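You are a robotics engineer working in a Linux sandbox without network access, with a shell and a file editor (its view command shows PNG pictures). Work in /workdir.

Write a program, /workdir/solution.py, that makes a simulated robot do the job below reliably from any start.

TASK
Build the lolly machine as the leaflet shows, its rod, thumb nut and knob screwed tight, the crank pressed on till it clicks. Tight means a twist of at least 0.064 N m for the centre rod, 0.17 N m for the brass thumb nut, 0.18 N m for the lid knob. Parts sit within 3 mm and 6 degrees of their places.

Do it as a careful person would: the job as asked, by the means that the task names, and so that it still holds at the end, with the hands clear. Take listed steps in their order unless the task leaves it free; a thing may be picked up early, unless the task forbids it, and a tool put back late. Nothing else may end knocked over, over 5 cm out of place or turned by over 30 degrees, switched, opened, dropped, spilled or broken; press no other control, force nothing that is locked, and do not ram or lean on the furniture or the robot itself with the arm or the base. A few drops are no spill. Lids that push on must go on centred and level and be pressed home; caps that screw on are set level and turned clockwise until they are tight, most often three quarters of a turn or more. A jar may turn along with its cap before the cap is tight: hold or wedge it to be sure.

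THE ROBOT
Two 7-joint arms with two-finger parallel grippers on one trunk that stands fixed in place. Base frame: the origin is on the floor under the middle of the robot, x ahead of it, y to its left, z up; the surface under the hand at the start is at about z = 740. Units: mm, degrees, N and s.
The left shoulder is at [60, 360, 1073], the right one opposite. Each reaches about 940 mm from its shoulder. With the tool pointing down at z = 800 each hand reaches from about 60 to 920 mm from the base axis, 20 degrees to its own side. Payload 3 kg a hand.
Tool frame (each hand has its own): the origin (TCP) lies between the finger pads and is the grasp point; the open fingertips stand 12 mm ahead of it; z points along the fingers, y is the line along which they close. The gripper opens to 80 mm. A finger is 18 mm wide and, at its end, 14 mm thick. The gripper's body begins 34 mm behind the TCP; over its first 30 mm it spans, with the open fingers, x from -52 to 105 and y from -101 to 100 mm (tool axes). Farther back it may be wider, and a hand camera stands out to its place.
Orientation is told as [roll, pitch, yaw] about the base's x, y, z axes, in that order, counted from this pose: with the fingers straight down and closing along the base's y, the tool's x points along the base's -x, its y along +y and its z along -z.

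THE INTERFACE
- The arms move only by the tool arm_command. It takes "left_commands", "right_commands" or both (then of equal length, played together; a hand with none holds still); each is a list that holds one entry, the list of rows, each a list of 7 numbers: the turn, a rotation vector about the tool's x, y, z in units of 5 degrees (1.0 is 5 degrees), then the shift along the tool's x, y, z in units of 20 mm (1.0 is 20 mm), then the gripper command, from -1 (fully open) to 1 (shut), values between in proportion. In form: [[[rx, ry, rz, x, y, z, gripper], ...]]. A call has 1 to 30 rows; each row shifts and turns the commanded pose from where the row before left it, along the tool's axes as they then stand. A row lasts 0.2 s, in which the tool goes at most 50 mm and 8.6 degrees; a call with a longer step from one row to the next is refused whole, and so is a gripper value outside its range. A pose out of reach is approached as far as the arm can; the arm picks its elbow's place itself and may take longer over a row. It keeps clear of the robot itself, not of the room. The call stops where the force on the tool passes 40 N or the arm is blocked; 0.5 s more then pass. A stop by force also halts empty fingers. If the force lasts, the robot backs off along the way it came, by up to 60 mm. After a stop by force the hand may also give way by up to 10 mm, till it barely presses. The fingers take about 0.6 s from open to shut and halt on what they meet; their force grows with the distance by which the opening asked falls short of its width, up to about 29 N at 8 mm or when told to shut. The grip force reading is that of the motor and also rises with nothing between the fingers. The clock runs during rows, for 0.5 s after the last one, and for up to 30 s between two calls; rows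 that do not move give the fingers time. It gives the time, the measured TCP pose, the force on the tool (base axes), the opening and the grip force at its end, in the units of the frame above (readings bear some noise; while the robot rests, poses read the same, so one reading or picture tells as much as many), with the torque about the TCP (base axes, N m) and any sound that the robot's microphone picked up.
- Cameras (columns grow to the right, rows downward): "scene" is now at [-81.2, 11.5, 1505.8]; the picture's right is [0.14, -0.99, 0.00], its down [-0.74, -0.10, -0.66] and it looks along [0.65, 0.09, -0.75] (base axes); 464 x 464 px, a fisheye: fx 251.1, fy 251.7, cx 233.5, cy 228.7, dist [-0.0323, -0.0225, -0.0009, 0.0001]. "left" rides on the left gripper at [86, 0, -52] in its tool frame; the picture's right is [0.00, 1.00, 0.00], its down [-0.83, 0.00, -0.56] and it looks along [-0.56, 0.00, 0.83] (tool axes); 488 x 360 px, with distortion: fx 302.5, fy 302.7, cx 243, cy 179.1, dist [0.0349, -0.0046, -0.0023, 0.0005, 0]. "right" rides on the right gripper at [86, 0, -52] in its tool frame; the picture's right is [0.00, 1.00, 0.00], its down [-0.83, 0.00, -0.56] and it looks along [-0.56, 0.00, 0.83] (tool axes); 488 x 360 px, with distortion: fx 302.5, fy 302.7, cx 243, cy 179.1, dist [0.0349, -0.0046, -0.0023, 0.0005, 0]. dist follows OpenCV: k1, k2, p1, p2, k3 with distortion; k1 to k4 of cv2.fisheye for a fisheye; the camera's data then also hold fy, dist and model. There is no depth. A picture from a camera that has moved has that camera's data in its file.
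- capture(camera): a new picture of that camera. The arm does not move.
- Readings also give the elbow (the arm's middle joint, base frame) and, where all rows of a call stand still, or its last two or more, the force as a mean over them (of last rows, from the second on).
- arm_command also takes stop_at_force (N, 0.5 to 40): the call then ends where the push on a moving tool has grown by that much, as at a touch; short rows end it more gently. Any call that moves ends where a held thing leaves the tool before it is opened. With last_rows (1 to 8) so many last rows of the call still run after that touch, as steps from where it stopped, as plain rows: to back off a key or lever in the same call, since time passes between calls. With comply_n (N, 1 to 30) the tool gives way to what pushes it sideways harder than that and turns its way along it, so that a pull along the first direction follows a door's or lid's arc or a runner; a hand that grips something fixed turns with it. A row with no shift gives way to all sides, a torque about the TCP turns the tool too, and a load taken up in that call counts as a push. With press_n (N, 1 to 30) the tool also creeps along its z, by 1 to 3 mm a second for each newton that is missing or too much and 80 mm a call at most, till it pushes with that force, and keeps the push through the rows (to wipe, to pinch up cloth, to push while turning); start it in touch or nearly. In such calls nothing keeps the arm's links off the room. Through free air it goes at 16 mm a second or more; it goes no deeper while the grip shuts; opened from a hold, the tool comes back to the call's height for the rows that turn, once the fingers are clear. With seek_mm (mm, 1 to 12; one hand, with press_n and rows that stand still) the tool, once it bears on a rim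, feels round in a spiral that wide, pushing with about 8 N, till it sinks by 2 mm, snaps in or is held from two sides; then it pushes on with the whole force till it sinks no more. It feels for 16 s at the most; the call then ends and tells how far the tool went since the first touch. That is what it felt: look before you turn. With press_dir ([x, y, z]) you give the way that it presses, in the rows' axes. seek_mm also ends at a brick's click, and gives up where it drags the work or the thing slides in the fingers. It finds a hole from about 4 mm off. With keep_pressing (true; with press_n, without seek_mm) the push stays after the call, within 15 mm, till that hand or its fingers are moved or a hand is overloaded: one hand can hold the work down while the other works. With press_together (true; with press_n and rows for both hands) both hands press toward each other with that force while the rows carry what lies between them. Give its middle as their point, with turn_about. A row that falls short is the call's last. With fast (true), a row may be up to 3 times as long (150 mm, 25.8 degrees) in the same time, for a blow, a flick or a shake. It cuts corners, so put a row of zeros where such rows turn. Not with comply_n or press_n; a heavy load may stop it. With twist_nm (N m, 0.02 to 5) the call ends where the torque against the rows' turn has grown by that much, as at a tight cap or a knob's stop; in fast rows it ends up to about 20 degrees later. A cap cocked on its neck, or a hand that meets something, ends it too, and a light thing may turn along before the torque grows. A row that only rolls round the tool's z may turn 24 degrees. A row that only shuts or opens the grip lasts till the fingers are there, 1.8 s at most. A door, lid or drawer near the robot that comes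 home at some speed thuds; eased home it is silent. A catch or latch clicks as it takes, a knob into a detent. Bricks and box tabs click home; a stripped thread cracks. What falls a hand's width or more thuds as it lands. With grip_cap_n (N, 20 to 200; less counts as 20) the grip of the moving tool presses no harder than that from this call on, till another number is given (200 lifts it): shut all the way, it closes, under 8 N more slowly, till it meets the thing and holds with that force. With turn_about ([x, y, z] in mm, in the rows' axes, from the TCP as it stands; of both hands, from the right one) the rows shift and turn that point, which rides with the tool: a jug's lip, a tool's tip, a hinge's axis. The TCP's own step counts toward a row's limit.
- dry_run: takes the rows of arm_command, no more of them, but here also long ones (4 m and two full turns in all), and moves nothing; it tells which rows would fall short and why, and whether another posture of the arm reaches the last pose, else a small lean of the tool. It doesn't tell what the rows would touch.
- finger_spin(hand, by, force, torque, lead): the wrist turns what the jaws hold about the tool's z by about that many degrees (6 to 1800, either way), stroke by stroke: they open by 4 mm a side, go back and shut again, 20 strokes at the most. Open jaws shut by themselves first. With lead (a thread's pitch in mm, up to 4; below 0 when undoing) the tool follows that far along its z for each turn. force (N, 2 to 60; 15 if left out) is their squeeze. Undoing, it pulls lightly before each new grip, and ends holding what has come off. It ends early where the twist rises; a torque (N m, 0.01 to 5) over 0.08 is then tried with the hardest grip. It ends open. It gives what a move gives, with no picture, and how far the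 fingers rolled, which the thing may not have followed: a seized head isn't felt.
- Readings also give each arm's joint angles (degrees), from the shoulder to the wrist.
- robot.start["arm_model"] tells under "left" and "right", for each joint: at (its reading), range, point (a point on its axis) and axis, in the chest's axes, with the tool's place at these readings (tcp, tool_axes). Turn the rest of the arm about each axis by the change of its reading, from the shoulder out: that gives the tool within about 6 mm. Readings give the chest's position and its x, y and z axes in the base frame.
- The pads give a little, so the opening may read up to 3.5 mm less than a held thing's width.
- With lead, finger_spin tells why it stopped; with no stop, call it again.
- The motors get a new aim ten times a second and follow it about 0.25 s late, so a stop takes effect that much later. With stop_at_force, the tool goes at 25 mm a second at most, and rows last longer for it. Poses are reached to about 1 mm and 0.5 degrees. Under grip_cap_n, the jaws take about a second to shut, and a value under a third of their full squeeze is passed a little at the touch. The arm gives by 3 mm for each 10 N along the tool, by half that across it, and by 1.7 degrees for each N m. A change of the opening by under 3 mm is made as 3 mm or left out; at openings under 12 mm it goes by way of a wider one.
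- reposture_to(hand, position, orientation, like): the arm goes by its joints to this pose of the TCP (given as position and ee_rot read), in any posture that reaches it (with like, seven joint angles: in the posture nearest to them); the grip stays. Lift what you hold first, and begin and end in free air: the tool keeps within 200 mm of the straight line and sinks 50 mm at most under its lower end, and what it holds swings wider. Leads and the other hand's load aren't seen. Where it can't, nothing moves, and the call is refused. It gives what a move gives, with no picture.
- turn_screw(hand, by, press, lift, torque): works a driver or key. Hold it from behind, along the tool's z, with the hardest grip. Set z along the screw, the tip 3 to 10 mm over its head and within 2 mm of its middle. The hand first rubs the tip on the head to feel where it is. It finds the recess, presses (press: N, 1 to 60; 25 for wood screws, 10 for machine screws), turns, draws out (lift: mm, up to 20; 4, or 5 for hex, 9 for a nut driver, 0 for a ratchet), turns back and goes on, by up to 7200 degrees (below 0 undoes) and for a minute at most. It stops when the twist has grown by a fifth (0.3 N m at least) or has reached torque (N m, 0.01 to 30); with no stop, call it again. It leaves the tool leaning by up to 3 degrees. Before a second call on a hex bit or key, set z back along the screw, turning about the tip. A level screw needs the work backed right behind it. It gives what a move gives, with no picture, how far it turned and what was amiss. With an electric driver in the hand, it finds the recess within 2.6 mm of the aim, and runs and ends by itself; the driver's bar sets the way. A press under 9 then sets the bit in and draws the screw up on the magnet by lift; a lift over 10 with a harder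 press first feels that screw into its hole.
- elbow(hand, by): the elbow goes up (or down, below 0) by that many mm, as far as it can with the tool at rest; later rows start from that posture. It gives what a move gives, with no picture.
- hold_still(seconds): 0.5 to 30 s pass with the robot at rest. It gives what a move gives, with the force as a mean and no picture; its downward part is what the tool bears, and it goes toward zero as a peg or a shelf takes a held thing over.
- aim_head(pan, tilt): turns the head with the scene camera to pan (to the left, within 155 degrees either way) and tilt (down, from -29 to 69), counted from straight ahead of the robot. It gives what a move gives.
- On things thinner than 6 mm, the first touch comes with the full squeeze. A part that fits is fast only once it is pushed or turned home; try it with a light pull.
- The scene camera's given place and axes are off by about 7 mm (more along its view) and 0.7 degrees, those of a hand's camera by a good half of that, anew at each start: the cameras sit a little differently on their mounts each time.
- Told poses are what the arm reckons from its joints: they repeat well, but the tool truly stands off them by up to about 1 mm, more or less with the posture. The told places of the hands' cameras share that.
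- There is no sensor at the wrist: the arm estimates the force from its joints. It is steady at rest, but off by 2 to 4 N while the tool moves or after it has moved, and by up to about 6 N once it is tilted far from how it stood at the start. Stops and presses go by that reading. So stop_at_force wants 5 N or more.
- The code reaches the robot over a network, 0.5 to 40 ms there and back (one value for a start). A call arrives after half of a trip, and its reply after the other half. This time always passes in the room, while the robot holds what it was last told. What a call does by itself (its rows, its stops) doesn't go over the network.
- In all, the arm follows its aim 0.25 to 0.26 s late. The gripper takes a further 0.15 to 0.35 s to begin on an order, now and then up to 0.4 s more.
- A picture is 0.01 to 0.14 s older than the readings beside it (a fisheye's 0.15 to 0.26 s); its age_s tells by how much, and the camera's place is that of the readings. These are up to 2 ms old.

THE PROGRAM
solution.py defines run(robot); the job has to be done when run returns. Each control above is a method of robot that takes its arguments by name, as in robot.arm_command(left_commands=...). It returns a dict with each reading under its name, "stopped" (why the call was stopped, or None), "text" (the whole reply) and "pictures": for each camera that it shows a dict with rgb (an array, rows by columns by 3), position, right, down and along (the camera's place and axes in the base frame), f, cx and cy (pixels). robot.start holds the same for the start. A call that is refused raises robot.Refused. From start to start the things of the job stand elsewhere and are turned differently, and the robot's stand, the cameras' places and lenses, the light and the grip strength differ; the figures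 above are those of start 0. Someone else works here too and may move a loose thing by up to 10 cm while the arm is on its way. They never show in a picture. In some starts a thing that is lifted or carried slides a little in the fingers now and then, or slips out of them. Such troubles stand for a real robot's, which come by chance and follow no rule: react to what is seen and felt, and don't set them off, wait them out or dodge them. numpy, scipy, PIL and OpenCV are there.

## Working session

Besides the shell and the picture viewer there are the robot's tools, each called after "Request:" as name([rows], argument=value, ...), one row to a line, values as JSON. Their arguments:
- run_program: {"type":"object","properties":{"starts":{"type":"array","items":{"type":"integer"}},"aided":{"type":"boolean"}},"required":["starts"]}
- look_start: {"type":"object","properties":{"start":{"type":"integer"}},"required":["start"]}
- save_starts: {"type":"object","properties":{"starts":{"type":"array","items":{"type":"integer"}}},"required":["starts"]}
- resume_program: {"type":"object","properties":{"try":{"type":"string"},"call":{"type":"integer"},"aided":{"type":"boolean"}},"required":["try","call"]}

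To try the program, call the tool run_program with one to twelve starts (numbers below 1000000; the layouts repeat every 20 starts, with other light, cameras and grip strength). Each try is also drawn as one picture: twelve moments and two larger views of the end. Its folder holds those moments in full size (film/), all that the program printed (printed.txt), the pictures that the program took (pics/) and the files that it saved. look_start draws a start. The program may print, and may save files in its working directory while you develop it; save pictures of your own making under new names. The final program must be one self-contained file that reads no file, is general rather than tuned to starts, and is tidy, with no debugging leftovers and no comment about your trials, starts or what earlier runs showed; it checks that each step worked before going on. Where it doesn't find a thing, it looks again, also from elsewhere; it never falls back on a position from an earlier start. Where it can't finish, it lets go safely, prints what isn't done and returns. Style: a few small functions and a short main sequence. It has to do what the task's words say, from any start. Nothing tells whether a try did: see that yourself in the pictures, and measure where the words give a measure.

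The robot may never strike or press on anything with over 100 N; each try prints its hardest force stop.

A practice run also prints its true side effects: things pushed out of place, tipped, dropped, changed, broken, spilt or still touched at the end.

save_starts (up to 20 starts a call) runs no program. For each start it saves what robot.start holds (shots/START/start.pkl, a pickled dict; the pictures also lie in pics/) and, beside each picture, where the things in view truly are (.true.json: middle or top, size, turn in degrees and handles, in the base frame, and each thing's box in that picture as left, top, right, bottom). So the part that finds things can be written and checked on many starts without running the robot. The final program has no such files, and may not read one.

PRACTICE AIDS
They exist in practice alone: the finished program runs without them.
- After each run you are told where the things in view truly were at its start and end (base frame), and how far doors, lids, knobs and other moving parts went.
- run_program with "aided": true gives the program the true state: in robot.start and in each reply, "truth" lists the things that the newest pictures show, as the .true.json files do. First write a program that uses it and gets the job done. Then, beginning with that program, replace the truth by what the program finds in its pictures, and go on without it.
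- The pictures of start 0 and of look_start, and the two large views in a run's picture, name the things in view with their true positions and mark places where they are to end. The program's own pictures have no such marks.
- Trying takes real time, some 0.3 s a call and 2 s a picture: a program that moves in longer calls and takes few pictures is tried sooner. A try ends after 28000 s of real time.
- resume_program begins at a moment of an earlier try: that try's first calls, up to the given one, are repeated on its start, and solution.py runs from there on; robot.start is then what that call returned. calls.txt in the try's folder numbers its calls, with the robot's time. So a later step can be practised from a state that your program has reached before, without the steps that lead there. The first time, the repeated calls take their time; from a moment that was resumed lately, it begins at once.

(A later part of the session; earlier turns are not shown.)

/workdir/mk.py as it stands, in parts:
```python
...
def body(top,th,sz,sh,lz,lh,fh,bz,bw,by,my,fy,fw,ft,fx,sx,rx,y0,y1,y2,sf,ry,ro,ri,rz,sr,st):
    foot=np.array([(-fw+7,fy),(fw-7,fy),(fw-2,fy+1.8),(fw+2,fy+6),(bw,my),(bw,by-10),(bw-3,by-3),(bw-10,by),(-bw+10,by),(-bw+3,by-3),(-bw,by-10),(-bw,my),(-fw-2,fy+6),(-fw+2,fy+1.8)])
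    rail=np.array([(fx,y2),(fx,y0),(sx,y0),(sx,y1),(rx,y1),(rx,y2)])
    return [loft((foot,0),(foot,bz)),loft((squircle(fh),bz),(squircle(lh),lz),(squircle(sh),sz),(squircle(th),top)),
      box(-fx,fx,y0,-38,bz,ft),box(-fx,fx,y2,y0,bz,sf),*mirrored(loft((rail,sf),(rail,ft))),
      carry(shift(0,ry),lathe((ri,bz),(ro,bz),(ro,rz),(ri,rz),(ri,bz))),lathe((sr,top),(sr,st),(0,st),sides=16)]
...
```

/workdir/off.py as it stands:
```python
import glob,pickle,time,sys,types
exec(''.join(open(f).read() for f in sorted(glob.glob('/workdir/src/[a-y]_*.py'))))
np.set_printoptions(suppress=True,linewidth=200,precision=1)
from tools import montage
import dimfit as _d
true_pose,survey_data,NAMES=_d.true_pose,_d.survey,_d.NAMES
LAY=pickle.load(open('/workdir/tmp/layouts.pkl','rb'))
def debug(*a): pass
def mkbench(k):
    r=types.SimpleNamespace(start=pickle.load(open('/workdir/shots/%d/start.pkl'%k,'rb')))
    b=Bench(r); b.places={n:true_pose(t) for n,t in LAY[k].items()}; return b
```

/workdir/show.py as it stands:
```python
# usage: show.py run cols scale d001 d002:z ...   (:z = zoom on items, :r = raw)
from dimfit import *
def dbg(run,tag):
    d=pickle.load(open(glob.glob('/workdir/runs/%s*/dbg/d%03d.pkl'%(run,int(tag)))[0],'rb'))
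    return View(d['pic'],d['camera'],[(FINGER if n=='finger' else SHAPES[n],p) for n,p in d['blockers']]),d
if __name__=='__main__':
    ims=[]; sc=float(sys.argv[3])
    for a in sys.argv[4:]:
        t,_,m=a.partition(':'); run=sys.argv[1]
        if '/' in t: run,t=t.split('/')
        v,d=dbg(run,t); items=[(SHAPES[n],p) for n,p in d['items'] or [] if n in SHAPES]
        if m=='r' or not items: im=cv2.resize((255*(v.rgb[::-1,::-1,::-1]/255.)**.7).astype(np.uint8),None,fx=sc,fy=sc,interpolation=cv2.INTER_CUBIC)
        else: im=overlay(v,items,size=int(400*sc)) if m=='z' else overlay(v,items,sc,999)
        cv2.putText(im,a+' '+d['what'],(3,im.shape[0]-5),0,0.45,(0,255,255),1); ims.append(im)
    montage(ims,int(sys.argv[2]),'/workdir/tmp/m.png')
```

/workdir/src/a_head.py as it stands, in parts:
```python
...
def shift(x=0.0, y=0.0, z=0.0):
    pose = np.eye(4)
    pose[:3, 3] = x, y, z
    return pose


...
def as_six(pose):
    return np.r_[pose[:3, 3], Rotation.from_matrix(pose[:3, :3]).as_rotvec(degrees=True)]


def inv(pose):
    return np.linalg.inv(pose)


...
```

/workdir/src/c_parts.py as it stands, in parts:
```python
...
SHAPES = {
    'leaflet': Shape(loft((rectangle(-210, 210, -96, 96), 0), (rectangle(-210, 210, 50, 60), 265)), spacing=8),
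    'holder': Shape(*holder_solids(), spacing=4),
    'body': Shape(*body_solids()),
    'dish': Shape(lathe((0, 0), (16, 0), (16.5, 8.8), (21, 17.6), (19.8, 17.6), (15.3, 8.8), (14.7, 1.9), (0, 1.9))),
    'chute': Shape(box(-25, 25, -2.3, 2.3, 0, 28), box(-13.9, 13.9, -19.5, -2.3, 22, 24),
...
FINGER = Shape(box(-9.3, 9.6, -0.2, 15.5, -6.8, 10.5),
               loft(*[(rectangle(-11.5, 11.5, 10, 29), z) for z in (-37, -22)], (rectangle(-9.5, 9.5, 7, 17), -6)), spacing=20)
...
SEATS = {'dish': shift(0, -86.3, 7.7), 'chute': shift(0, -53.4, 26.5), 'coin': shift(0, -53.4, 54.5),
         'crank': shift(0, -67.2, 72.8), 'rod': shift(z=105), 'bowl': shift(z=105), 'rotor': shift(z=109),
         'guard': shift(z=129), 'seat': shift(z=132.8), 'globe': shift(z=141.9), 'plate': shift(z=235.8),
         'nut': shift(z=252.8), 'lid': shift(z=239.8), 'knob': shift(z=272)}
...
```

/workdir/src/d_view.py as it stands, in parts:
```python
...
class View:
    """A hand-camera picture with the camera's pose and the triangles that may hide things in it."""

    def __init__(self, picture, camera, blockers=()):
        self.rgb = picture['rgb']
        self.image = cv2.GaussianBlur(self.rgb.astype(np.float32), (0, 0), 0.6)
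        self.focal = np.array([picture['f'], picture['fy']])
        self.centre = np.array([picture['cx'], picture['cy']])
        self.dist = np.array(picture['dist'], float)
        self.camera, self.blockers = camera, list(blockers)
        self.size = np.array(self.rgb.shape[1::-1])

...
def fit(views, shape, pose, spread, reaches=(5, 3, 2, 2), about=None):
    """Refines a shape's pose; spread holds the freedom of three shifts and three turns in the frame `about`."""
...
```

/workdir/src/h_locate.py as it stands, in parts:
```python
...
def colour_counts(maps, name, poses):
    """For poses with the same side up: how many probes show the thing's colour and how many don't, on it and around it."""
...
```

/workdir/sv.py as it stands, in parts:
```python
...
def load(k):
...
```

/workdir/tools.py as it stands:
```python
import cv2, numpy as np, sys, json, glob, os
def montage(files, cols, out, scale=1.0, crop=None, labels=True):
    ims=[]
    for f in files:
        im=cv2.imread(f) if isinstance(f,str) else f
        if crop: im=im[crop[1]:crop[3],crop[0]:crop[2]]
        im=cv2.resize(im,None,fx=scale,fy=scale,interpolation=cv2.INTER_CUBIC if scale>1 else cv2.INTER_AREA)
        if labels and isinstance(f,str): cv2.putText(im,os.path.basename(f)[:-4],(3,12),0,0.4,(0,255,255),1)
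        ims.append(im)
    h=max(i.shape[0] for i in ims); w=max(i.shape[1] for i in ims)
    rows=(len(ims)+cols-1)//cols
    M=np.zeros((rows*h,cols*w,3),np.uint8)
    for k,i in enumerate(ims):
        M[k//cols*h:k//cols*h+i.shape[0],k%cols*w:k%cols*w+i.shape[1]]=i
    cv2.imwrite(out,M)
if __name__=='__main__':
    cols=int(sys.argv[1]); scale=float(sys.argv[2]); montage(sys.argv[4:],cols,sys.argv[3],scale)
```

```bash
cd /workdir; ./lg 033_start100 170 | tail -n +22; ./lg 033_start103 170 | tail -n 14; ./lg 033_start101 170 | tail -n +26 | grep -v -e refit -e SAVED -e 'TRUTH body'
```

```text
[59 78s] SURVEY OFF dish [ 1.15 -4.76  0.    0.    0.   68.  ]
[59 78s] SURVEY OFF coin [ 1.65 -5.31 -0.07 -0.    0.09  2.7 ]
[59 78s] SURVEY OFF crank [-0.73 -0.85 -0.38  0.   -0.83 -3.33]
[59 78s] SURVEY OFF holder [ 1.04 -4.86  0.    0.    0.    2.7 ]
[59 78s] SURVEY OFF leaflet [ 2.79 -0.1   0.01  0.    0.   -0.37]
[59 78s] site   [498.64  32.81] -58.11 [530.  60.] -45.0 89.0
[63 114s]    refit   0.53 0.53 [ 0.01 -0.    0.    0.    0.    0.01]
[63 114s] measure body d004 [ 0.89  0.2   0.02  0.    0.   -0.32] 0.53 0.53 []
[66 117s]    refit   0.54 0.54 [0. 0. 0. 0. 0. 0.]
[66 117s] measure body d005 [-0.    0.16  0.01  0.    0.   -0.08] 0.54 0.53 []
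[72 122s] gripped body  5.4 6 [0.5 0.  1.4]
[77 126s]    refit   0.29 0.6 [-0.59 -0.12  0.01 -0.74  3.54 -1.66]
[77 126s] load body d006 [-0.27  0.06 -0.01  0.19  3.74 -2.33] 0.6 5.4
[78 128s]    > arm_command stopped in row 7 (right hand): TOUCH
[78 128s] set down body  [ 0.62 -0.65  0.43 -0.33 -0.1  -0.14] [  0.5   0.9 -10.8]
[84 136s] machine  d007 [ 0.09 -0.33  2.3 ] 0.65 519 [0.65]
[84 136s] TRUTH body [ -0.42 -25.84  58.  ] yaw 0.7 tilt 0 [  0. 117.] @ 84
[85 137s] SAVED body
[85 137s] plan dish  right -99.0 21.66 0
[85 137s] tight travel right  4
[85 137s] TROUBLE the right hand finds no clear way
[86 138s] SAVED trouble
[88 139s] snap  d008
[90 140s] snap  d009
[44 42s] found plate  1.48
[44 42s] found knob  1.05
[44 42s] calibrated   [ 0.01  0.2   0.68  0.1  -0.09 -0.02 -1.    0.59 -1.04  0.52  0.31 -0.22  0.   -0.02 -0.34 -0.13  0.05  0.09]
[44 42s] found holder  1.48
[44 42s] found bowl  1.39
[44 42s] found lid  1.61
[44 42s] found globe  1.2
[44 42s] found dish  1.43
[44 42s] found chute  1.62
[44 42s] found crank  1.33
[44 42s] found nut  1.52
[44 42s] calibrated   [-0.04 -0.01 -0.   -0.    0.02  0.01  0.    0.02 -0.01  0.01 -0.   -0.    0.08 -0.01 -0.4  -0.08  0.01  0.04]
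[48 65s] search leaflet d001 1.2
[48 65s] tight travel left  4
[68 119s] measure body d005 [-0.12  0.08 -0.02  0.    0.   -0.06] 0.64 0.65 []
[72 123s] gripped body  5.2 6 [-2.2  2.7  1.2]
[77 128s] load body d006 [ 0.35  0.08  0.99  0.17 -6.57 -0.52] 0.58 5.2
[78 130s]    > arm_command stopped in row 8 (left hand): TOUCH
[78 130s] set down body  [ 0.09 -0.34  0.26 -0.13 -0.14 -0.07] [  0.2   0.  -10.6]
[84 137s] machine  d007 [ 0.6  -0.41  1.69] 0.7 500 [0.7]
[85 138s] plan dish  right 26.47 23.99 0
[91 150s] measure dish d008 [-1.14 -2.25 -0.    0.    0.    0.  ] 0.57 0.56 []
[94 153s] measure dish d009 [ 0.01 -0.02 -0.02  0.    0.    0.  ] 0.51 0.43 ['dish']
[99 159s] gripped dish  40.6 42 [-1.1  1.2  0.1]
[104 166s] load dish d010 [ 0.31  0.14 -0.    0.08  0.12 -0.  ] 0.57 40.6
[104 166s] machine  d011 [-1.54  0.2   0.31] 0.43 263 [0.43]
[110 170s] load dish d012 [-0.   -0.04 -0.   -0.07 -0.02  0.05] 0.59 40.6
[110 170s] machine  d013 [-0.57 -0.36  0.53] 0.34 214 [0.34]
[115 175s]    > arm_command stopped in row 6 (right hand): TOUCH
[115 175s] lowered dish  [0.08 0.07 0.19] [ 0.  -0.5  0. ]
[121 181s] machine  d014 [ 0.96  0.26 -0.71] 0.57 574 [0.63 0.44]
[121 181s] inspect dish d015
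[121 181s] TRUTH dish [  0.02 -85.06  17.  ] yaw 85.18 tilt 0 [ 8. 26.] @ 121
[122 182s] plan chute  left 24.18 41.12 1
[128 192s] measure chute d016 [-0.61 -0.83  0.23 -0.   -0.04 -0.15] 0.55 0.56 []
[131 195s] measure chute d017 [-0.05  0.22 -0.06 -0.   -0.06 -0.19] 0.54 0.53 []
[137 200s] gripped chute  49.7 50 [-2.7 -0.3  0.4]
[142 208s] load chute d018 [-0.54  0.08 -0.    0.02 -0.74 -0.44] 0.69 49.7
[142 208s] machine  d019 [0.61 1.04 0.18] 0.55 476 [0.54 0.54]
[148 212s] load chute d020 [ 0.06  0.01 -0.    0.07 -0.03  0.02] 0.69 49.7
[148 212s] machine  d021 [-0.11  0.02  0.06] 0.54 460 [0.54 0.52]
[163 224s] slotted chute  [-0.02 -0.1  42.08] [-1.1  2.   2.1]
[169 230s] machine  d022 [-0.14 -0.54 -0.62] 0.53 743 [0.59 0.37 0.5 ]
[169 230s] inspect chute d023
[169 230s] TRUTH chute [ -1.52 -61.32  40.  ] yaw 0.57 tilt 1 [26. 54.] @ 169
[170 232s] plan coin  left 18.03 49.1 0
[174 237s] measure coin d024 [-0.26  1.15 -0.04  0.    0.02  0.65] 0.44 0.44 []
[177 240s] measure coin d025 [ 0.67  0.13 -0.01 -0.    0.02  0.48] 0.41 0.32 []
[183 246s] gripped coin  4.5 5 [-1.3 -0.6  1.5]
[188 253s] load coin d026 [-0.38  0.01  0.    0.    1.37 -0.  ] 0.52 4.5
[188 253s] machine  d027 [-0.49  0.76  0.11] 0.51 573 [0.58 0.38 0.38]
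[194 257s] load coin d028 [-0.1  -0.02  0.    0.   -0.13 -0.01] 0.42 4.5
[194 257s] machine  d029 [-0.08  0.13  0.07] 0.53 566 [0.58 0.42 0.41]
[209 270s] slotted coin  [-0.01 -0.09 12.31] [-0.6 -0.4  1.3]
[215 277s] machine  d030 [-0.26  0.64 -0.32] 0.53 893 [0.56 0.47 0.54 0.44]
[215 277s] inspect coin d031
[215 277s] TRUTH coin [  0.45 -62.61  77.  ] yaw -0.28 tilt 92 [ 53. 100.] @ 215
[216 278s] plan crank  left 8.87 30.29 0
[220 285s] measure crank d032 [ 2.41  1.74 -0.43  0.   -0.14 -0.58] 0.5 0.5 []
[223 288s] measure crank d033 [ 0.05  0.01 -0.01 -0.    0.03  0.12] 0.59 0.63 []
[229 294s] gripped crank  39.2 40 [-2.1 -0.2  5.5]
[234 301s] load crank d034 [-0.75 -0.03 -0.    0.11  2.58  0.01] 0.56 39.2
[234 301s] machine  d035 [0.56 0.75 0.06] 0.54 537 [0.42 0.56 0.68 0.33]
[238 304s] brace   33.55 [  3.04  54.96  82.52 -38.04   0.   -81.57]
[243 315s] load crank d036 [ 0.07  0.16  0.   -0.1   3.99 -0.18] 0.59 39.2
[243 315s] machine  d037 [ 0.01  0.2  -0.02] 0.48 506 [0.49 0.51 0.54 0.22]
[248 318s] push   [-0.06 -9.06  0.36] [-1.1  -1.81  0.3 ]
[249 319s] push   [ 0.76 -7.65  0.03] [-0.57 -5.7   0.1 ]
[250 320s] push   [ 0.81 -7.23  0.1 ] [-2.16 -8.04 -0.2 ]
[251 321s] push   [ 0.44 -3.09 -0.57] [-0.43 -2.47 -0.6 ]
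[252 321s] push   [ 0.6  -0.79 -0.07] [-0.48 -3.1  -2.  ]
[253 322s] push   [ 0.42 -0.15  0.14] [-0.46 -7.42 -0.3 ]
[254 323s] push   [0.76 0.53 0.11] [ 0.77 -8.66  0.2 ]
[255 324s] push   [ 0.99  1.7  -0.02] [ -1.07 -11.27  -0.3 ]
[256 324s] push   [ 0.85  2.78 -0.14] [  0.62 -13.13   0.4 ]
[257 325s] push   [ 1.33  4.33 -0.14] [ -1.21 -14.5    0.6 ]
[258 326s]    > arm_command heard: snap
[258 326s] push   [ 1.26  6.17 -0.14] [ -2.44 -17.06   2.5 ]
[268 341s] machine  d038 [ 1.29  1.15 -0.57] 0.53 849 [0.62 0.42 0.38 0.44 0.36]
[268 341s] inspect crank d039
[268 341s] TRUTH crank [ -0.77 -77.09  71.  ] yaw 0.25 tilt 92 [62. 80.] @ 268
[269 342s] plan rod  right 51.94 45.75 0
[275 355s] measure rod d040 [ 1.32 -1.79  0.   -0.27 -0.64  0.  ] 0.65 0.65 []
[278 358s] measure rod d041 [ 0.87 -0.02 -0.01 -0.05 -0.4  -0.  ] 0.63 0.62 []
[284 363s] gripped rod  7.3 7.5 [-0.8  0.8  1.9]
[289 369s] load rod d042 [-0.88 -0.06 -0.    0.13  0.82 -0.01] 0.68 7.3
[289 369s] machine  d043 [-1.54 -0.32 -0.27] 0.49 412 [0.58 0.18 0.   0.23 0.28]
[295 373s] load rod d044 [-0.1  -0.   -0.    0.02  0.03 -0.01] 0.69 7.3
[295 373s] machine  d045 [-0.09  0.02  0.16] 0.52 407 [0.6  0.32 0.   0.28 0.27]
[297 376s]    > arm_command stopped in row 4 (right hand): TOUCH
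[297 376s] lowered rod  [-0.22  0.16 10.92] [ 0.5  1.1 -1.2]
[300 377s] load rod d046 [ 0.09  0.02  0.    0.01 -0.43 -0.01] 0.69 7.3
[300 377s] machine  d047 [-0.1   0.03  0.02] 0.49 389 [0.58 0.14 0.   0.23 0.28]
[305 382s]    > arm_command stopped in row 4 (right hand): TOUCH
[305 382s] lowered rod  [-0.43  0.58  6.42] [ 2.5 -0.8  0.5]
[306 422s]    > finger_spin fingers rolled: 720.0 | strokes: 5
[306 422s] spun rod  [  0.78  -0.48   3.3   -0.3    0.37 104.84] 33.1
[308 423s] machine  d048 [1.38 0.22 0.1 ] 0.52 489 [0.62 0.   0.27 0.26 0.17]
[313 475s]    > finger_spin fingers rolled: 720.0 | strokes: 5
[313 475s] spun rod  [  0.09  -1.83   0.41  -0.71   0.4  104.93] 33.6
[315 476s] machine  d049 [-0.19  0.12  0.22] 0.54 512 [0.63 0.14 0.41 0.27 0.34]
[318 534s]    > finger_spin fingers rolled: 679.0 | strokes: 6 | stopped: the twist at the wrist rose to the torque asked for
[318 534s] spun rod  [  1.31  -0.03  -0.89  -0.89   0.08 169.82] -28.1
[320 534s] machine  d050 [-0.24  0.47 -0.17] 0.51 699 [0.59 0.47 0.6  0.37 0.22]
[322 547s]    > finger_spin fingers rolled: 2.0 | strokes: 2 | stopped: the twist at the wrist rose to the torque asked for
[322 547s] spun rod  [ -0.06  -0.17  -0.9    0.     0.   164.39] -23.1
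[324 548s] machine  d051 [ 0.16  0.24 -0.15] 0.48 680 [0.56 0.5  0.55 0.33 0.18]
[330 553s] machine  d052 [-0.32 -0.39  0.16] 0.57 942 [0.58 0.54 0.61 0.41 0.25 0.69]
[330 553s] inspect rod d053
[330 553s] TRUTH rod [ -0.13   0.85 197.  ] yaw 0.18 tilt 0 [105. 289.] @ 330
[331 554s] plan bowl  left 51.14 66.11 0
[337 565s] measure bowl d054 [-0.49 -0.77  0.02  0.    0.   -0.  ] 0.67 0.67 []
[340 568s] measure bowl d055 [-0.05  0.11  0.05  0.    0.   -0.  ] 0.61 0.51 []
[346 574s] gripped bowl  5.2 3.5 [-1.2  0.7 -0.6]
[352 586s] load bowl d056 [-0.18 -1.62 -0.01 -1.94 -0.19  0.27] 0.53 5.2
[352 586s] machine  d057 [-0.41  0.49 -0.36] 0.65 153 [0.63 0.   0.09 0.53 0.   0.25]
[357 589s] load bowl d058 [ 0.28 -0.13 -0.   -0.52  0.15  0.46] 0.55 5.2
[357 589s] machine  d059 [0.25 0.4  0.02] 0.62 151 [0.6  0.   0.09 0.43 0.   0.47]
[363 602s]    > arm_command stopped in row 11 (left hand): TOUCH
[363 602s] lowered bowl  [0.08 0.19 0.1 ] [-1.8  1.   3. ]
[369 609s] machine  d060 [-0.59  2.09  0.49] 0.54 1162 [0.39 0.45 0.34 0.4  0.47 0.63 0.67]
[369 609s] inspect bowl d061
[369 609s] TRUTH bowl [  0.35  -1.16 121.  ] yaw -154.98 tilt 0 [105. 138.] @ 369
[370 610s] plan rotor  left 26.88 61.16 0
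[374 618s] measure rotor d062 [ 0.6  -0.43  0.02  0.    0.    0.  ] 0.83 0.83 []
[377 621s] measure rotor d063 [-0.03 -0.01  0.04  0.    0.    0.  ] 0.83 0.78 []
[383 626s] gripped rotor  20.6 22 [-0.7 -0.1  0.5]
[389 638s] load rotor d064 [ 1.75 -0.01  0.01 -0.24 -0.9  -0.18] 0.73 20.6
[389 638s] machine  d065 [ 1.11 -0.25 -0.11] 0.57 119 [0.6  0.   0.   0.   0.   0.47 0.4 ]
[392 640s] load rotor d066 [ 0.03 -0.01  0.01 -0.12 -0.14  0.01] 0.74 20.6
[392 640s] machine  d067 [-0.6  -0.35 -1.04] 0.47 105 [0.62 0.   0.   0.   0.   0.16 0.41]
[397 647s]    > arm_command stopped in row 20 (left hand): TOUCH
[397 647s] lowered rotor  [  1.03  -0.02 104.84] [-0.9 -1.4  1.5]
[400 649s] load rotor d068 [ 0.51  0.18  0.   -0.13 -1.4   0.23] 0.56 20.6
[400 649s] machine  d069 [0.74 1.21 2.24] 0.5 182 [0.43 0.   0.   0.   0.16 0.52 0.  ]
[405 654s]    > arm_command stopped in row 8 (left hand): TOUCH
[405 654s] lowered rotor  [-0.32  0.14 78.12] [-5.3 -1.7 -0.4]
[408 656s] load rotor d070 [ 0.38 -0.14  0.01  0.11 -2.34  0.17] 0.47 20.6
[408 656s] machine  d071 [ 0.08 -0.28 -0.22] 0.53 218 [0.49 0.   0.   0.   0.32 0.51 0.  ]
[410 658s]    > arm_command stopped in row 4 (left hand): TOUCH
[410 658s] lowered rotor  [ 0.34 -0.07 76.5 ] [-4.6 -2.   2.2]
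[411 667s]    > arm_command the left tool went since the first touch: [-1.9, 0.3, 0.0] | stopped in row 3 (left hand): it sank and bears again, or is held from two sides;
[412 668s] lowered rotor  [ 0.36 -1.16 61.12] [-4.1 -0.5 -0.5]
[418 675s] machine  d072 [-0.62 -1.48 -1.03] 0.59 1125 [0.55 0.43 0.   0.57 0.35 0.54 0.65 0.72]
[418 675s] inspect rotor d073
[418 675s] TRUTH rotor [  0.07  -1.92 119.  ] yaw -106.82 tilt 0 [109. 129.] @ 418
[419 676s] plan guard  left 30.8 62.49 0
[423 681s] measure guard d074 [-0.72  0.36  0.02  0.    0.    0.  ] 0.77 0.77 []
[426 684s] measure guard d075 [ 0.1  -0.01  0.04  0.    0.    0.  ] 0.77 0.74 []
[432 690s] gripped guard  21.3 22 [-1.6 -0.7  0.3]
[437 696s] load guard d076 [-0.7  -0.13 -0.01  0.03  0.73 -0.02] 0.47 21.3
[437 696s] machine  d077 [ 0.43 -0.6  -0.2 ] 0.55 111 [0.56 0.   0.   0.   0.   0.49 0.31 0.07]
[441 698s] load guard d078 [ 0.88  0.03 -1.   -0.17 -0.15 -0.14] 0.56 21.3
[441 698s] machine  d079 [-0.3  -0.03 -0.15] 0.58 135 [0.57 0.   0.   0.   0.   0.37 0.41 0.  ]
[446 705s]    > arm_command stopped in row 16 (left hand): TOUCH
[446 705s] lowered guard  [  0.26   0.59 101.63] [-2.1  0.9  2.3]
[449 707s] load guard d080 [ 0.14 -0.07  0.   -0.16 -0.35 -0.19] 0.56 21.3
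[449 707s] machine  d081 [0.53 0.22 1.55] 0.49 185 [0.53 0.   0.   0.   0.07 0.42 0.   0.  ]
[454 712s]    > arm_command stopped in row 11 (left hand): TOUCH
[454 712s] lowered guard  [-0.18 -0.51 64.21] [-0.2 -1.9 -0.5]
[457 714s] load guard d082 [-0.63 -0.1  -0.   -0.05 -0.96 -0.2 ] 0.48 21.0
[457 714s] machine  d083 [ 0.39 -0.17 -0.05] 0.47 239 [0.56 0.   0.   0.   0.32 0.35 0.22 0.  ]
[462 719s] lowered guard  [-0.53 -0.71 47.68] [-2.3  0.7  1.8]
[468 726s] machine  d084 [-1.57  0.84 -0.69] 0.57 1070 [0.5  0.42 0.   0.23 0.43 0.44 0.8  0.   0.62]
[468 726s] inspect guard d085
[468 726s] TRUTH guard [  0.34  -1.19 137.  ] yaw 96.72 tilt 0 [129. 146.] @ 468
[469 727s] plan seat  right 53.61 65.84 1
[475 739s] measure seat d086 [-1.09 -1.51  0.02  0.    0.    0.  ] 0.55 0.55 []
[478 742s] measure seat d087 [-0.2   0.29  0.05  0.    0.    0.  ] 0.52 0.55 []
[484 748s] gripped seat  2.4 3 [-0.5  0.7 -1.7]
[490 760s] load seat d088 [ 0.12  0.15 -0.    1.92 -0.38  1.86] 0.65 2.4
[490 760s] machine  d089 [-0.5  -1.84 -1.02] 0.58 502 [0.52 0.   0.   0.   0.09 0.45 0.71 0.28 0.43]
[496 764s] load seat d090 [-0.32  0.25  0.    0.28  0.21  0.56] 0.68 2.4
[496 764s] machine  d091 [-0.06  0.13 -0.41] 0.47 475 [0.46 0.   0.   0.   0.   0.41 0.58 0.07 0.4 ]
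[502 775s]    > arm_command stopped in row 6 (right hand): TOUCH
[502 775s] lowered seat  [-0.44  0.75 -0.28] [ 0.9 -0.4  0.4]
[508 783s] machine  d092 [-0.13  0.06  1.85] 0.45 1150 [0.52 0.4  0.   0.22 0.38 0.19 0.31 0.   0.66 0.45]
[508 783s] inspect seat d093
[508 783s] TRUTH seat [ -0.17   1.2  141.  ] yaw 151.31 tilt 0 [133. 149.] @ 508
[509 784s] plan globe  left 58.39 61.24 1
[515 798s] measure globe d094 [-0.05  0.63  0.03  0.    0.   -0.  ] 0.54 0.54 []
[518 801s] measure globe d095 [ 0.    0.24  0.04  0.    0.   -0.  ] 0.56 0.6 []
[524 808s] gripped globe  58.8 60 [-2.7  0.8  1.3]
[529 814s] load globe d096 [0.33 0.04 0.   0.15 0.08 0.11] 0.54 58.8
[529 814s] machine  d097 [ 0.42  0.84 -0.51] 0.43 1138 [0.38 0.46 0.31 0.59 0.38 0.42 0.26 0.39 0.69 0.27]
[535 818s] load globe d098 [ 0.03 -0.03  0.   -0.06 -0.05 -0.02] 0.52 58.8
[535 818s] machine  d099 [ 0.04 -0.12  0.18] 0.41 1117 [0.36 0.41 0.38 0.6  0.34 0.39 0.29 0.54 0.64 0.25]
[541 829s]    > arm_command stopped in row 4 (left hand): TOUCH
[541 829s] lowered globe  [0.79 0.58 0.53] [-2.   0.6  1. ]
[547 835s] machine  d100 [ 0.56  0.3  -0.66] 0.48 787 [0.45 0.44 0.   0.   0.   0.2  0.   0.   0.   0.4  0.55]
[547 835s] inspect globe d101
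[547 835s] TRUTH globe [  0.03  -0.56 192.  ] yaw -28.7 tilt 0 [142. 242.] @ 547
[548 837s] plan plate  right -7.37 46.98 0
[554 850s] measure plate d102 [ 0.84 -1.57  0.    0.    0.    0.  ] 0.65 0.65 []
[557 853s] measure plate d103 [-0.04  0.12  0.08  0.    0.    0.  ] 0.65 0.67 []
[563 860s] gripped plate  21.0 22 [1.1 0.4 0.3]
[564 861s] tight travel right  11.15
[565 862s]    > arm_command stopped in row 5 (right hand): the held thing left the tool; the commanded pose is now the measured one
[565 862s] TROUBLE the plate slipped out of the fingers
[568 864s] snap  d104
[570 865s] snap  d105
```

```bash
cd /workdir && python3 show.py 033_start101 4 1 15:r 23:r 31:r 39:r 53:r 61:r 73:r 85:r 93:r 101:r 9:r 105:r
```

```text
(no output)
```

View /workdir/tmp/m.png

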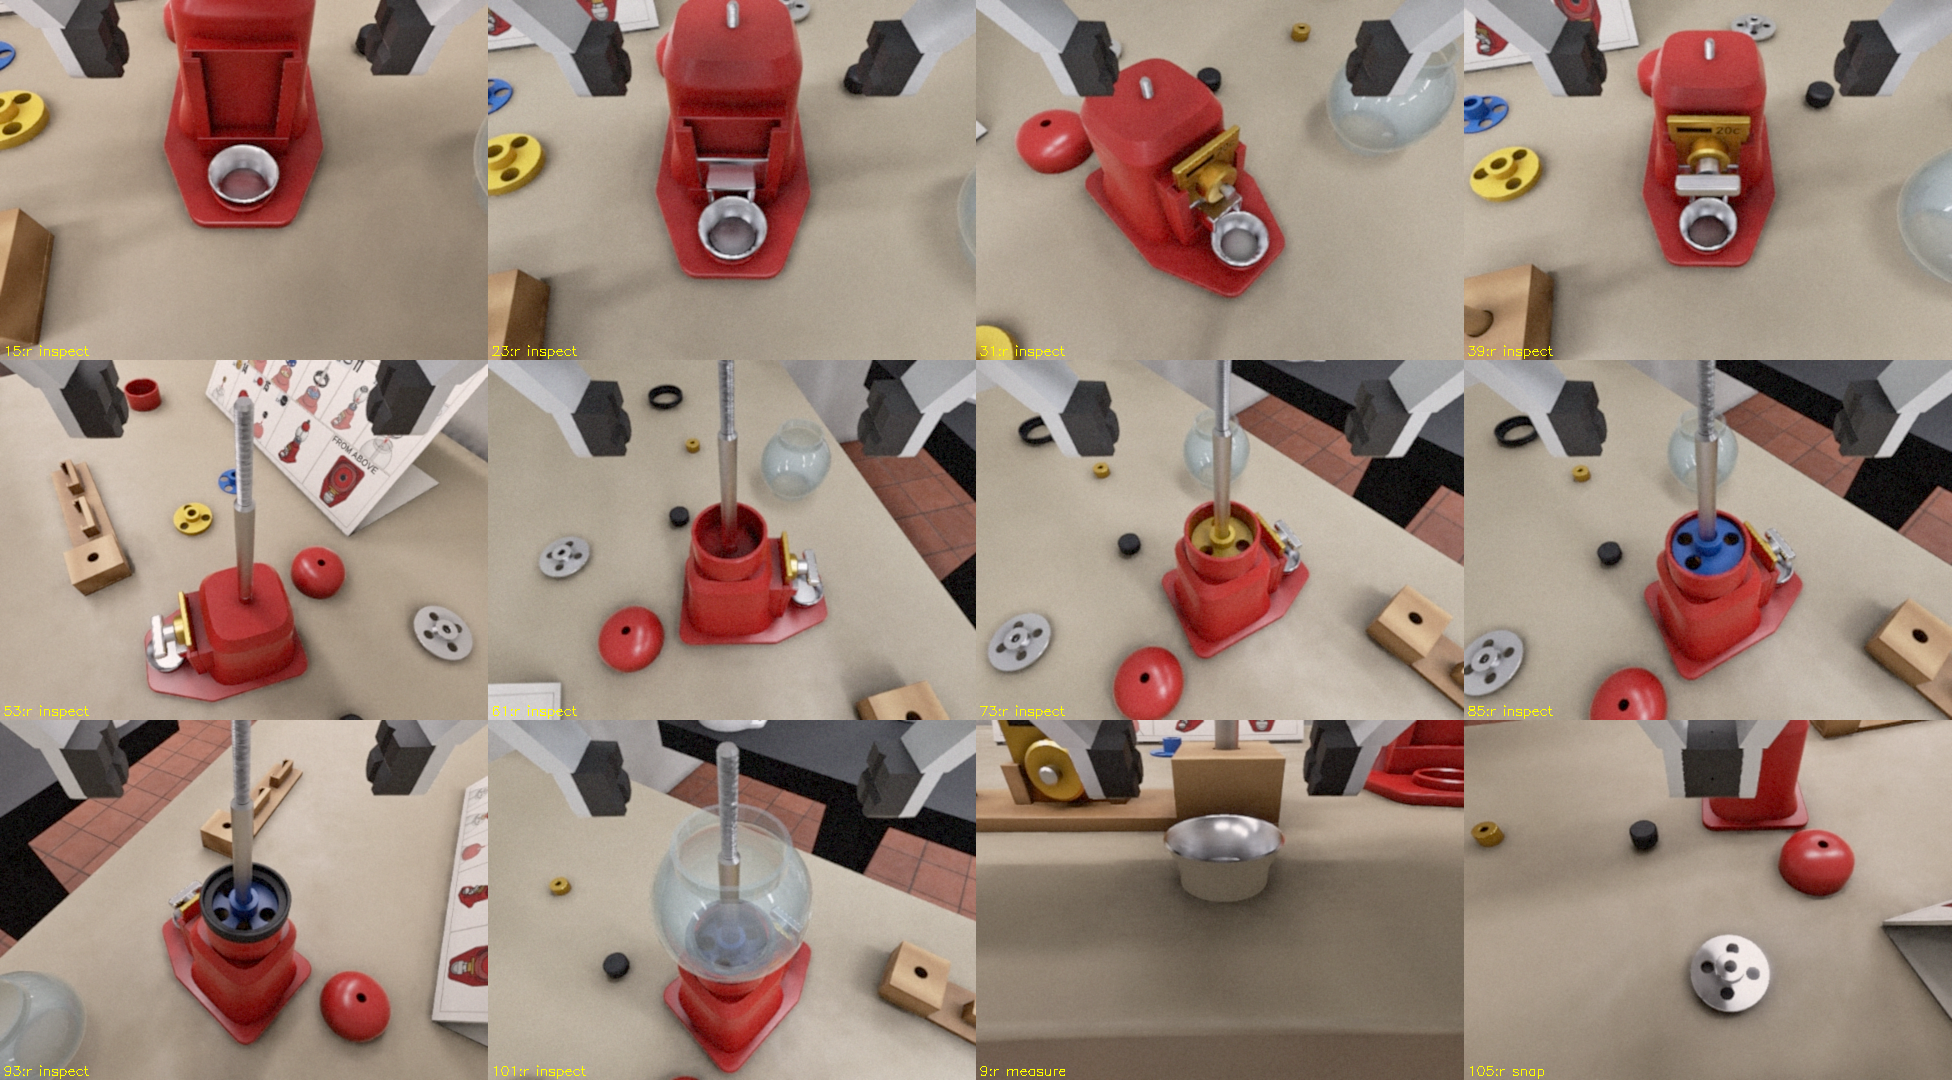

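```bash
cd /workdir && cat > tmp/s1.py <<'E'
from off import *
import os
def dbgs(pat,what):
    for f in sorted(glob.glob('/workdir/runs/%s*/dbg/d*.pkl'%pat)):
        d=pickle.load(open(f,'rb'))
        if d['what']==what: yield f,View(d['pic'],d['camera'],[(FINGER if n=='finger' else SHAPES[n],p) for n,p in d['blockers']]),d
order=list(SEATS)
for f,v,d in dbgs(os.environ.get('R','033_start101'),'inspect'):
    it=dict(d['items']); body=it['body']; name=list(it)[-1]; base=[b for b in v.blockers if b[0] is FINGER]
    for n,tag in ((name,'present'),(order[min(order.index(name)+1,13)],'absent')):
        v.blockers=base+[(SHAPES[k],p) for k,p in it.items() if k!=n]
        zs=[-4,-2,0,2,4,6,10,20]
        sh=[fit([v],SHAPES[n],body@(shift(y=-z) if n=='crank' else shift(z=z))@SEATS[n],(0.1,0.1,0,0.3,0.3),(2,2))[1] for z in zs]
        p,s=fit([v],SHAPES[n],body@SEATS[n],(0.1,0.1,2,0.5,0.5),(4,3,2,2))
        own,other=colour_counts([(v,v.colours)],n,(body@SEATS[n])[None])
        print(f[-24:-4],n.ljust(6),tag.ljust(8),' '.join('%.2f'%x for x in sh),'| free',as_six(inv(body@SEATS[n])@p)[:5],'%.2f'%s,'col %.2f'%(own[0,0]/(own+other)[0,0]))
E
export OMP_NUM_THREADS=1; python3 - < tmp/s1.py
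```

```text
33_start101/dbg/d015 dish   present  0.18 0.37 0.51 0.44 0.29 0.17 0.22 0.15 | free [ 0.08 -0.    0.79  0.07  0.34] 0.63 col 0.59
33_start101/dbg/d015 chute  absent   0.11 0.11 0.07 0.08 0.11 0.06 0.06 0.07 | free [ 0.01 -0.   -0.18  0.02  0.04] 0.07 col 0.00
33_start101/dbg/d023 chute  present  0.47 0.58 0.55 0.30 0.29 0.26 0.18 0.08 | free [-0.05 -0.   -0.23 -0.04 -0.37] 0.57 col 0.13
33_start101/dbg/d023 coin   absent   0.18 0.18 0.12 0.17 0.20 0.16 0.10 0.09 | free [-0.    0.    0.6  -0.17 -0.03] 0.16 col 0.00
33_start101/dbg/d031 coin   present  0.22 0.39 0.49 0.37 0.26 0.32 0.26 0.21 | free [ 0.02 -0.01 -0.34  0.32  0.21] 0.55 col 0.93
33_start101/dbg/d031 crank  absent   0.20 0.21 0.22 0.16 0.19 0.17 0.19 0.11 | free [ 0.   -0.    0.39 -0.01  0.  ] 0.22 col 0.12
33_start101/dbg/d039 crank  present  0.41 0.32 0.36 0.17 0.28 0.23 0.20 0.24 | free [ 0.   -0.   -1.36  0.14 -0.06] 0.67 col 0.68
33_start101/dbg/d039 rod    absent   0.06 0.06 0.06 0.09 0.12 0.09 0.07 0.09 | free [ 0.   -0.   -0.    0.    0.01] 0.06 col 0.00
33_start101/dbg/d053 rod    present  0.66 0.65 0.69 0.67 0.65 0.62 0.62 0.62 | free [-0.    0.02 -0.35 -0.01 -0.07] 0.70 col 0.86
33_start101/dbg/d053 bowl   absent   0.14 0.16 0.16 0.14 0.14 0.15 0.15 0.12 | free [ 0.01 -0.01 -1.3   0.11  0.01] 0.16 col 0.88
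33_start101/dbg/d061 bowl   present  0.20 0.48 0.66 0.43 0.31 0.26 0.21 0.15 | free [-0.   -0.   -0.4   0.1   0.22] 0.66 col 1.00
33_start101/dbg/d061 rotor  absent   0.09 0.14 0.11 0.11 0.10 0.11 0.14 0.16 | free [-0.01  0.   -1.38 -0.01 -0.06] 0.15 col 0.00
33_start101/dbg/d073 rotor  present  0.20 0.28 0.74 0.65 0.22 0.25 0.28 0.18 | free [-0.   -0.01  0.61  0.13 -0.08] 0.77 col 0.88
33_start101/dbg/d073 guard  absent   0.24 0.30 0.23 0.17 0.21 0.24 0.22 0.21 | free [-0.01 -0.01 -2.14  0.02 -0.04] 0.31 col 0.00
33_start101/dbg/d085 guard  present  0.29 0.31 0.64 0.48 0.30 0.23 0.24 0.17 | free [-0.01 -0.02  0.81 -0.13 -0.24] 0.64 col 0.94
33_start101/dbg/d085 seat   absent   0.17 0.24 0.19 0.22 0.23 0.18 0.20 0.13 | free [-0.   -0.01 -1.26  0.19  0.28] 0.21 col 0.05
33_start101/dbg/d093 seat   present  0.27 0.31 0.50 0.36 0.29 0.24 0.31 0.21 | free [-0.09  0.11  0.11 -0.01 -0.08] 0.50 col 0.88
33_start101/dbg/d093 globe  absent   0.12 0.11 0.12 0.15 0.13 0.10 0.13 0.09 | free [-0.01 -0.01 -0.24  0.56 -0.53] 0.15 col 0.04
33_start101/dbg/d101 globe  present  0.24 0.30 0.56 0.36 0.22 0.19 0.23 0.12 | free [-0.01  0.02  0.18 -0.02 -0.08] 0.56 col 0.74
33_start101/dbg/d101 plate  absent   0.17 0.25 0.22 0.16 0.18 0.14 0.12 0.13 | free [-0.03  0.01 -2.62 -0.19 -0.17] 0.39 col 0.39
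```

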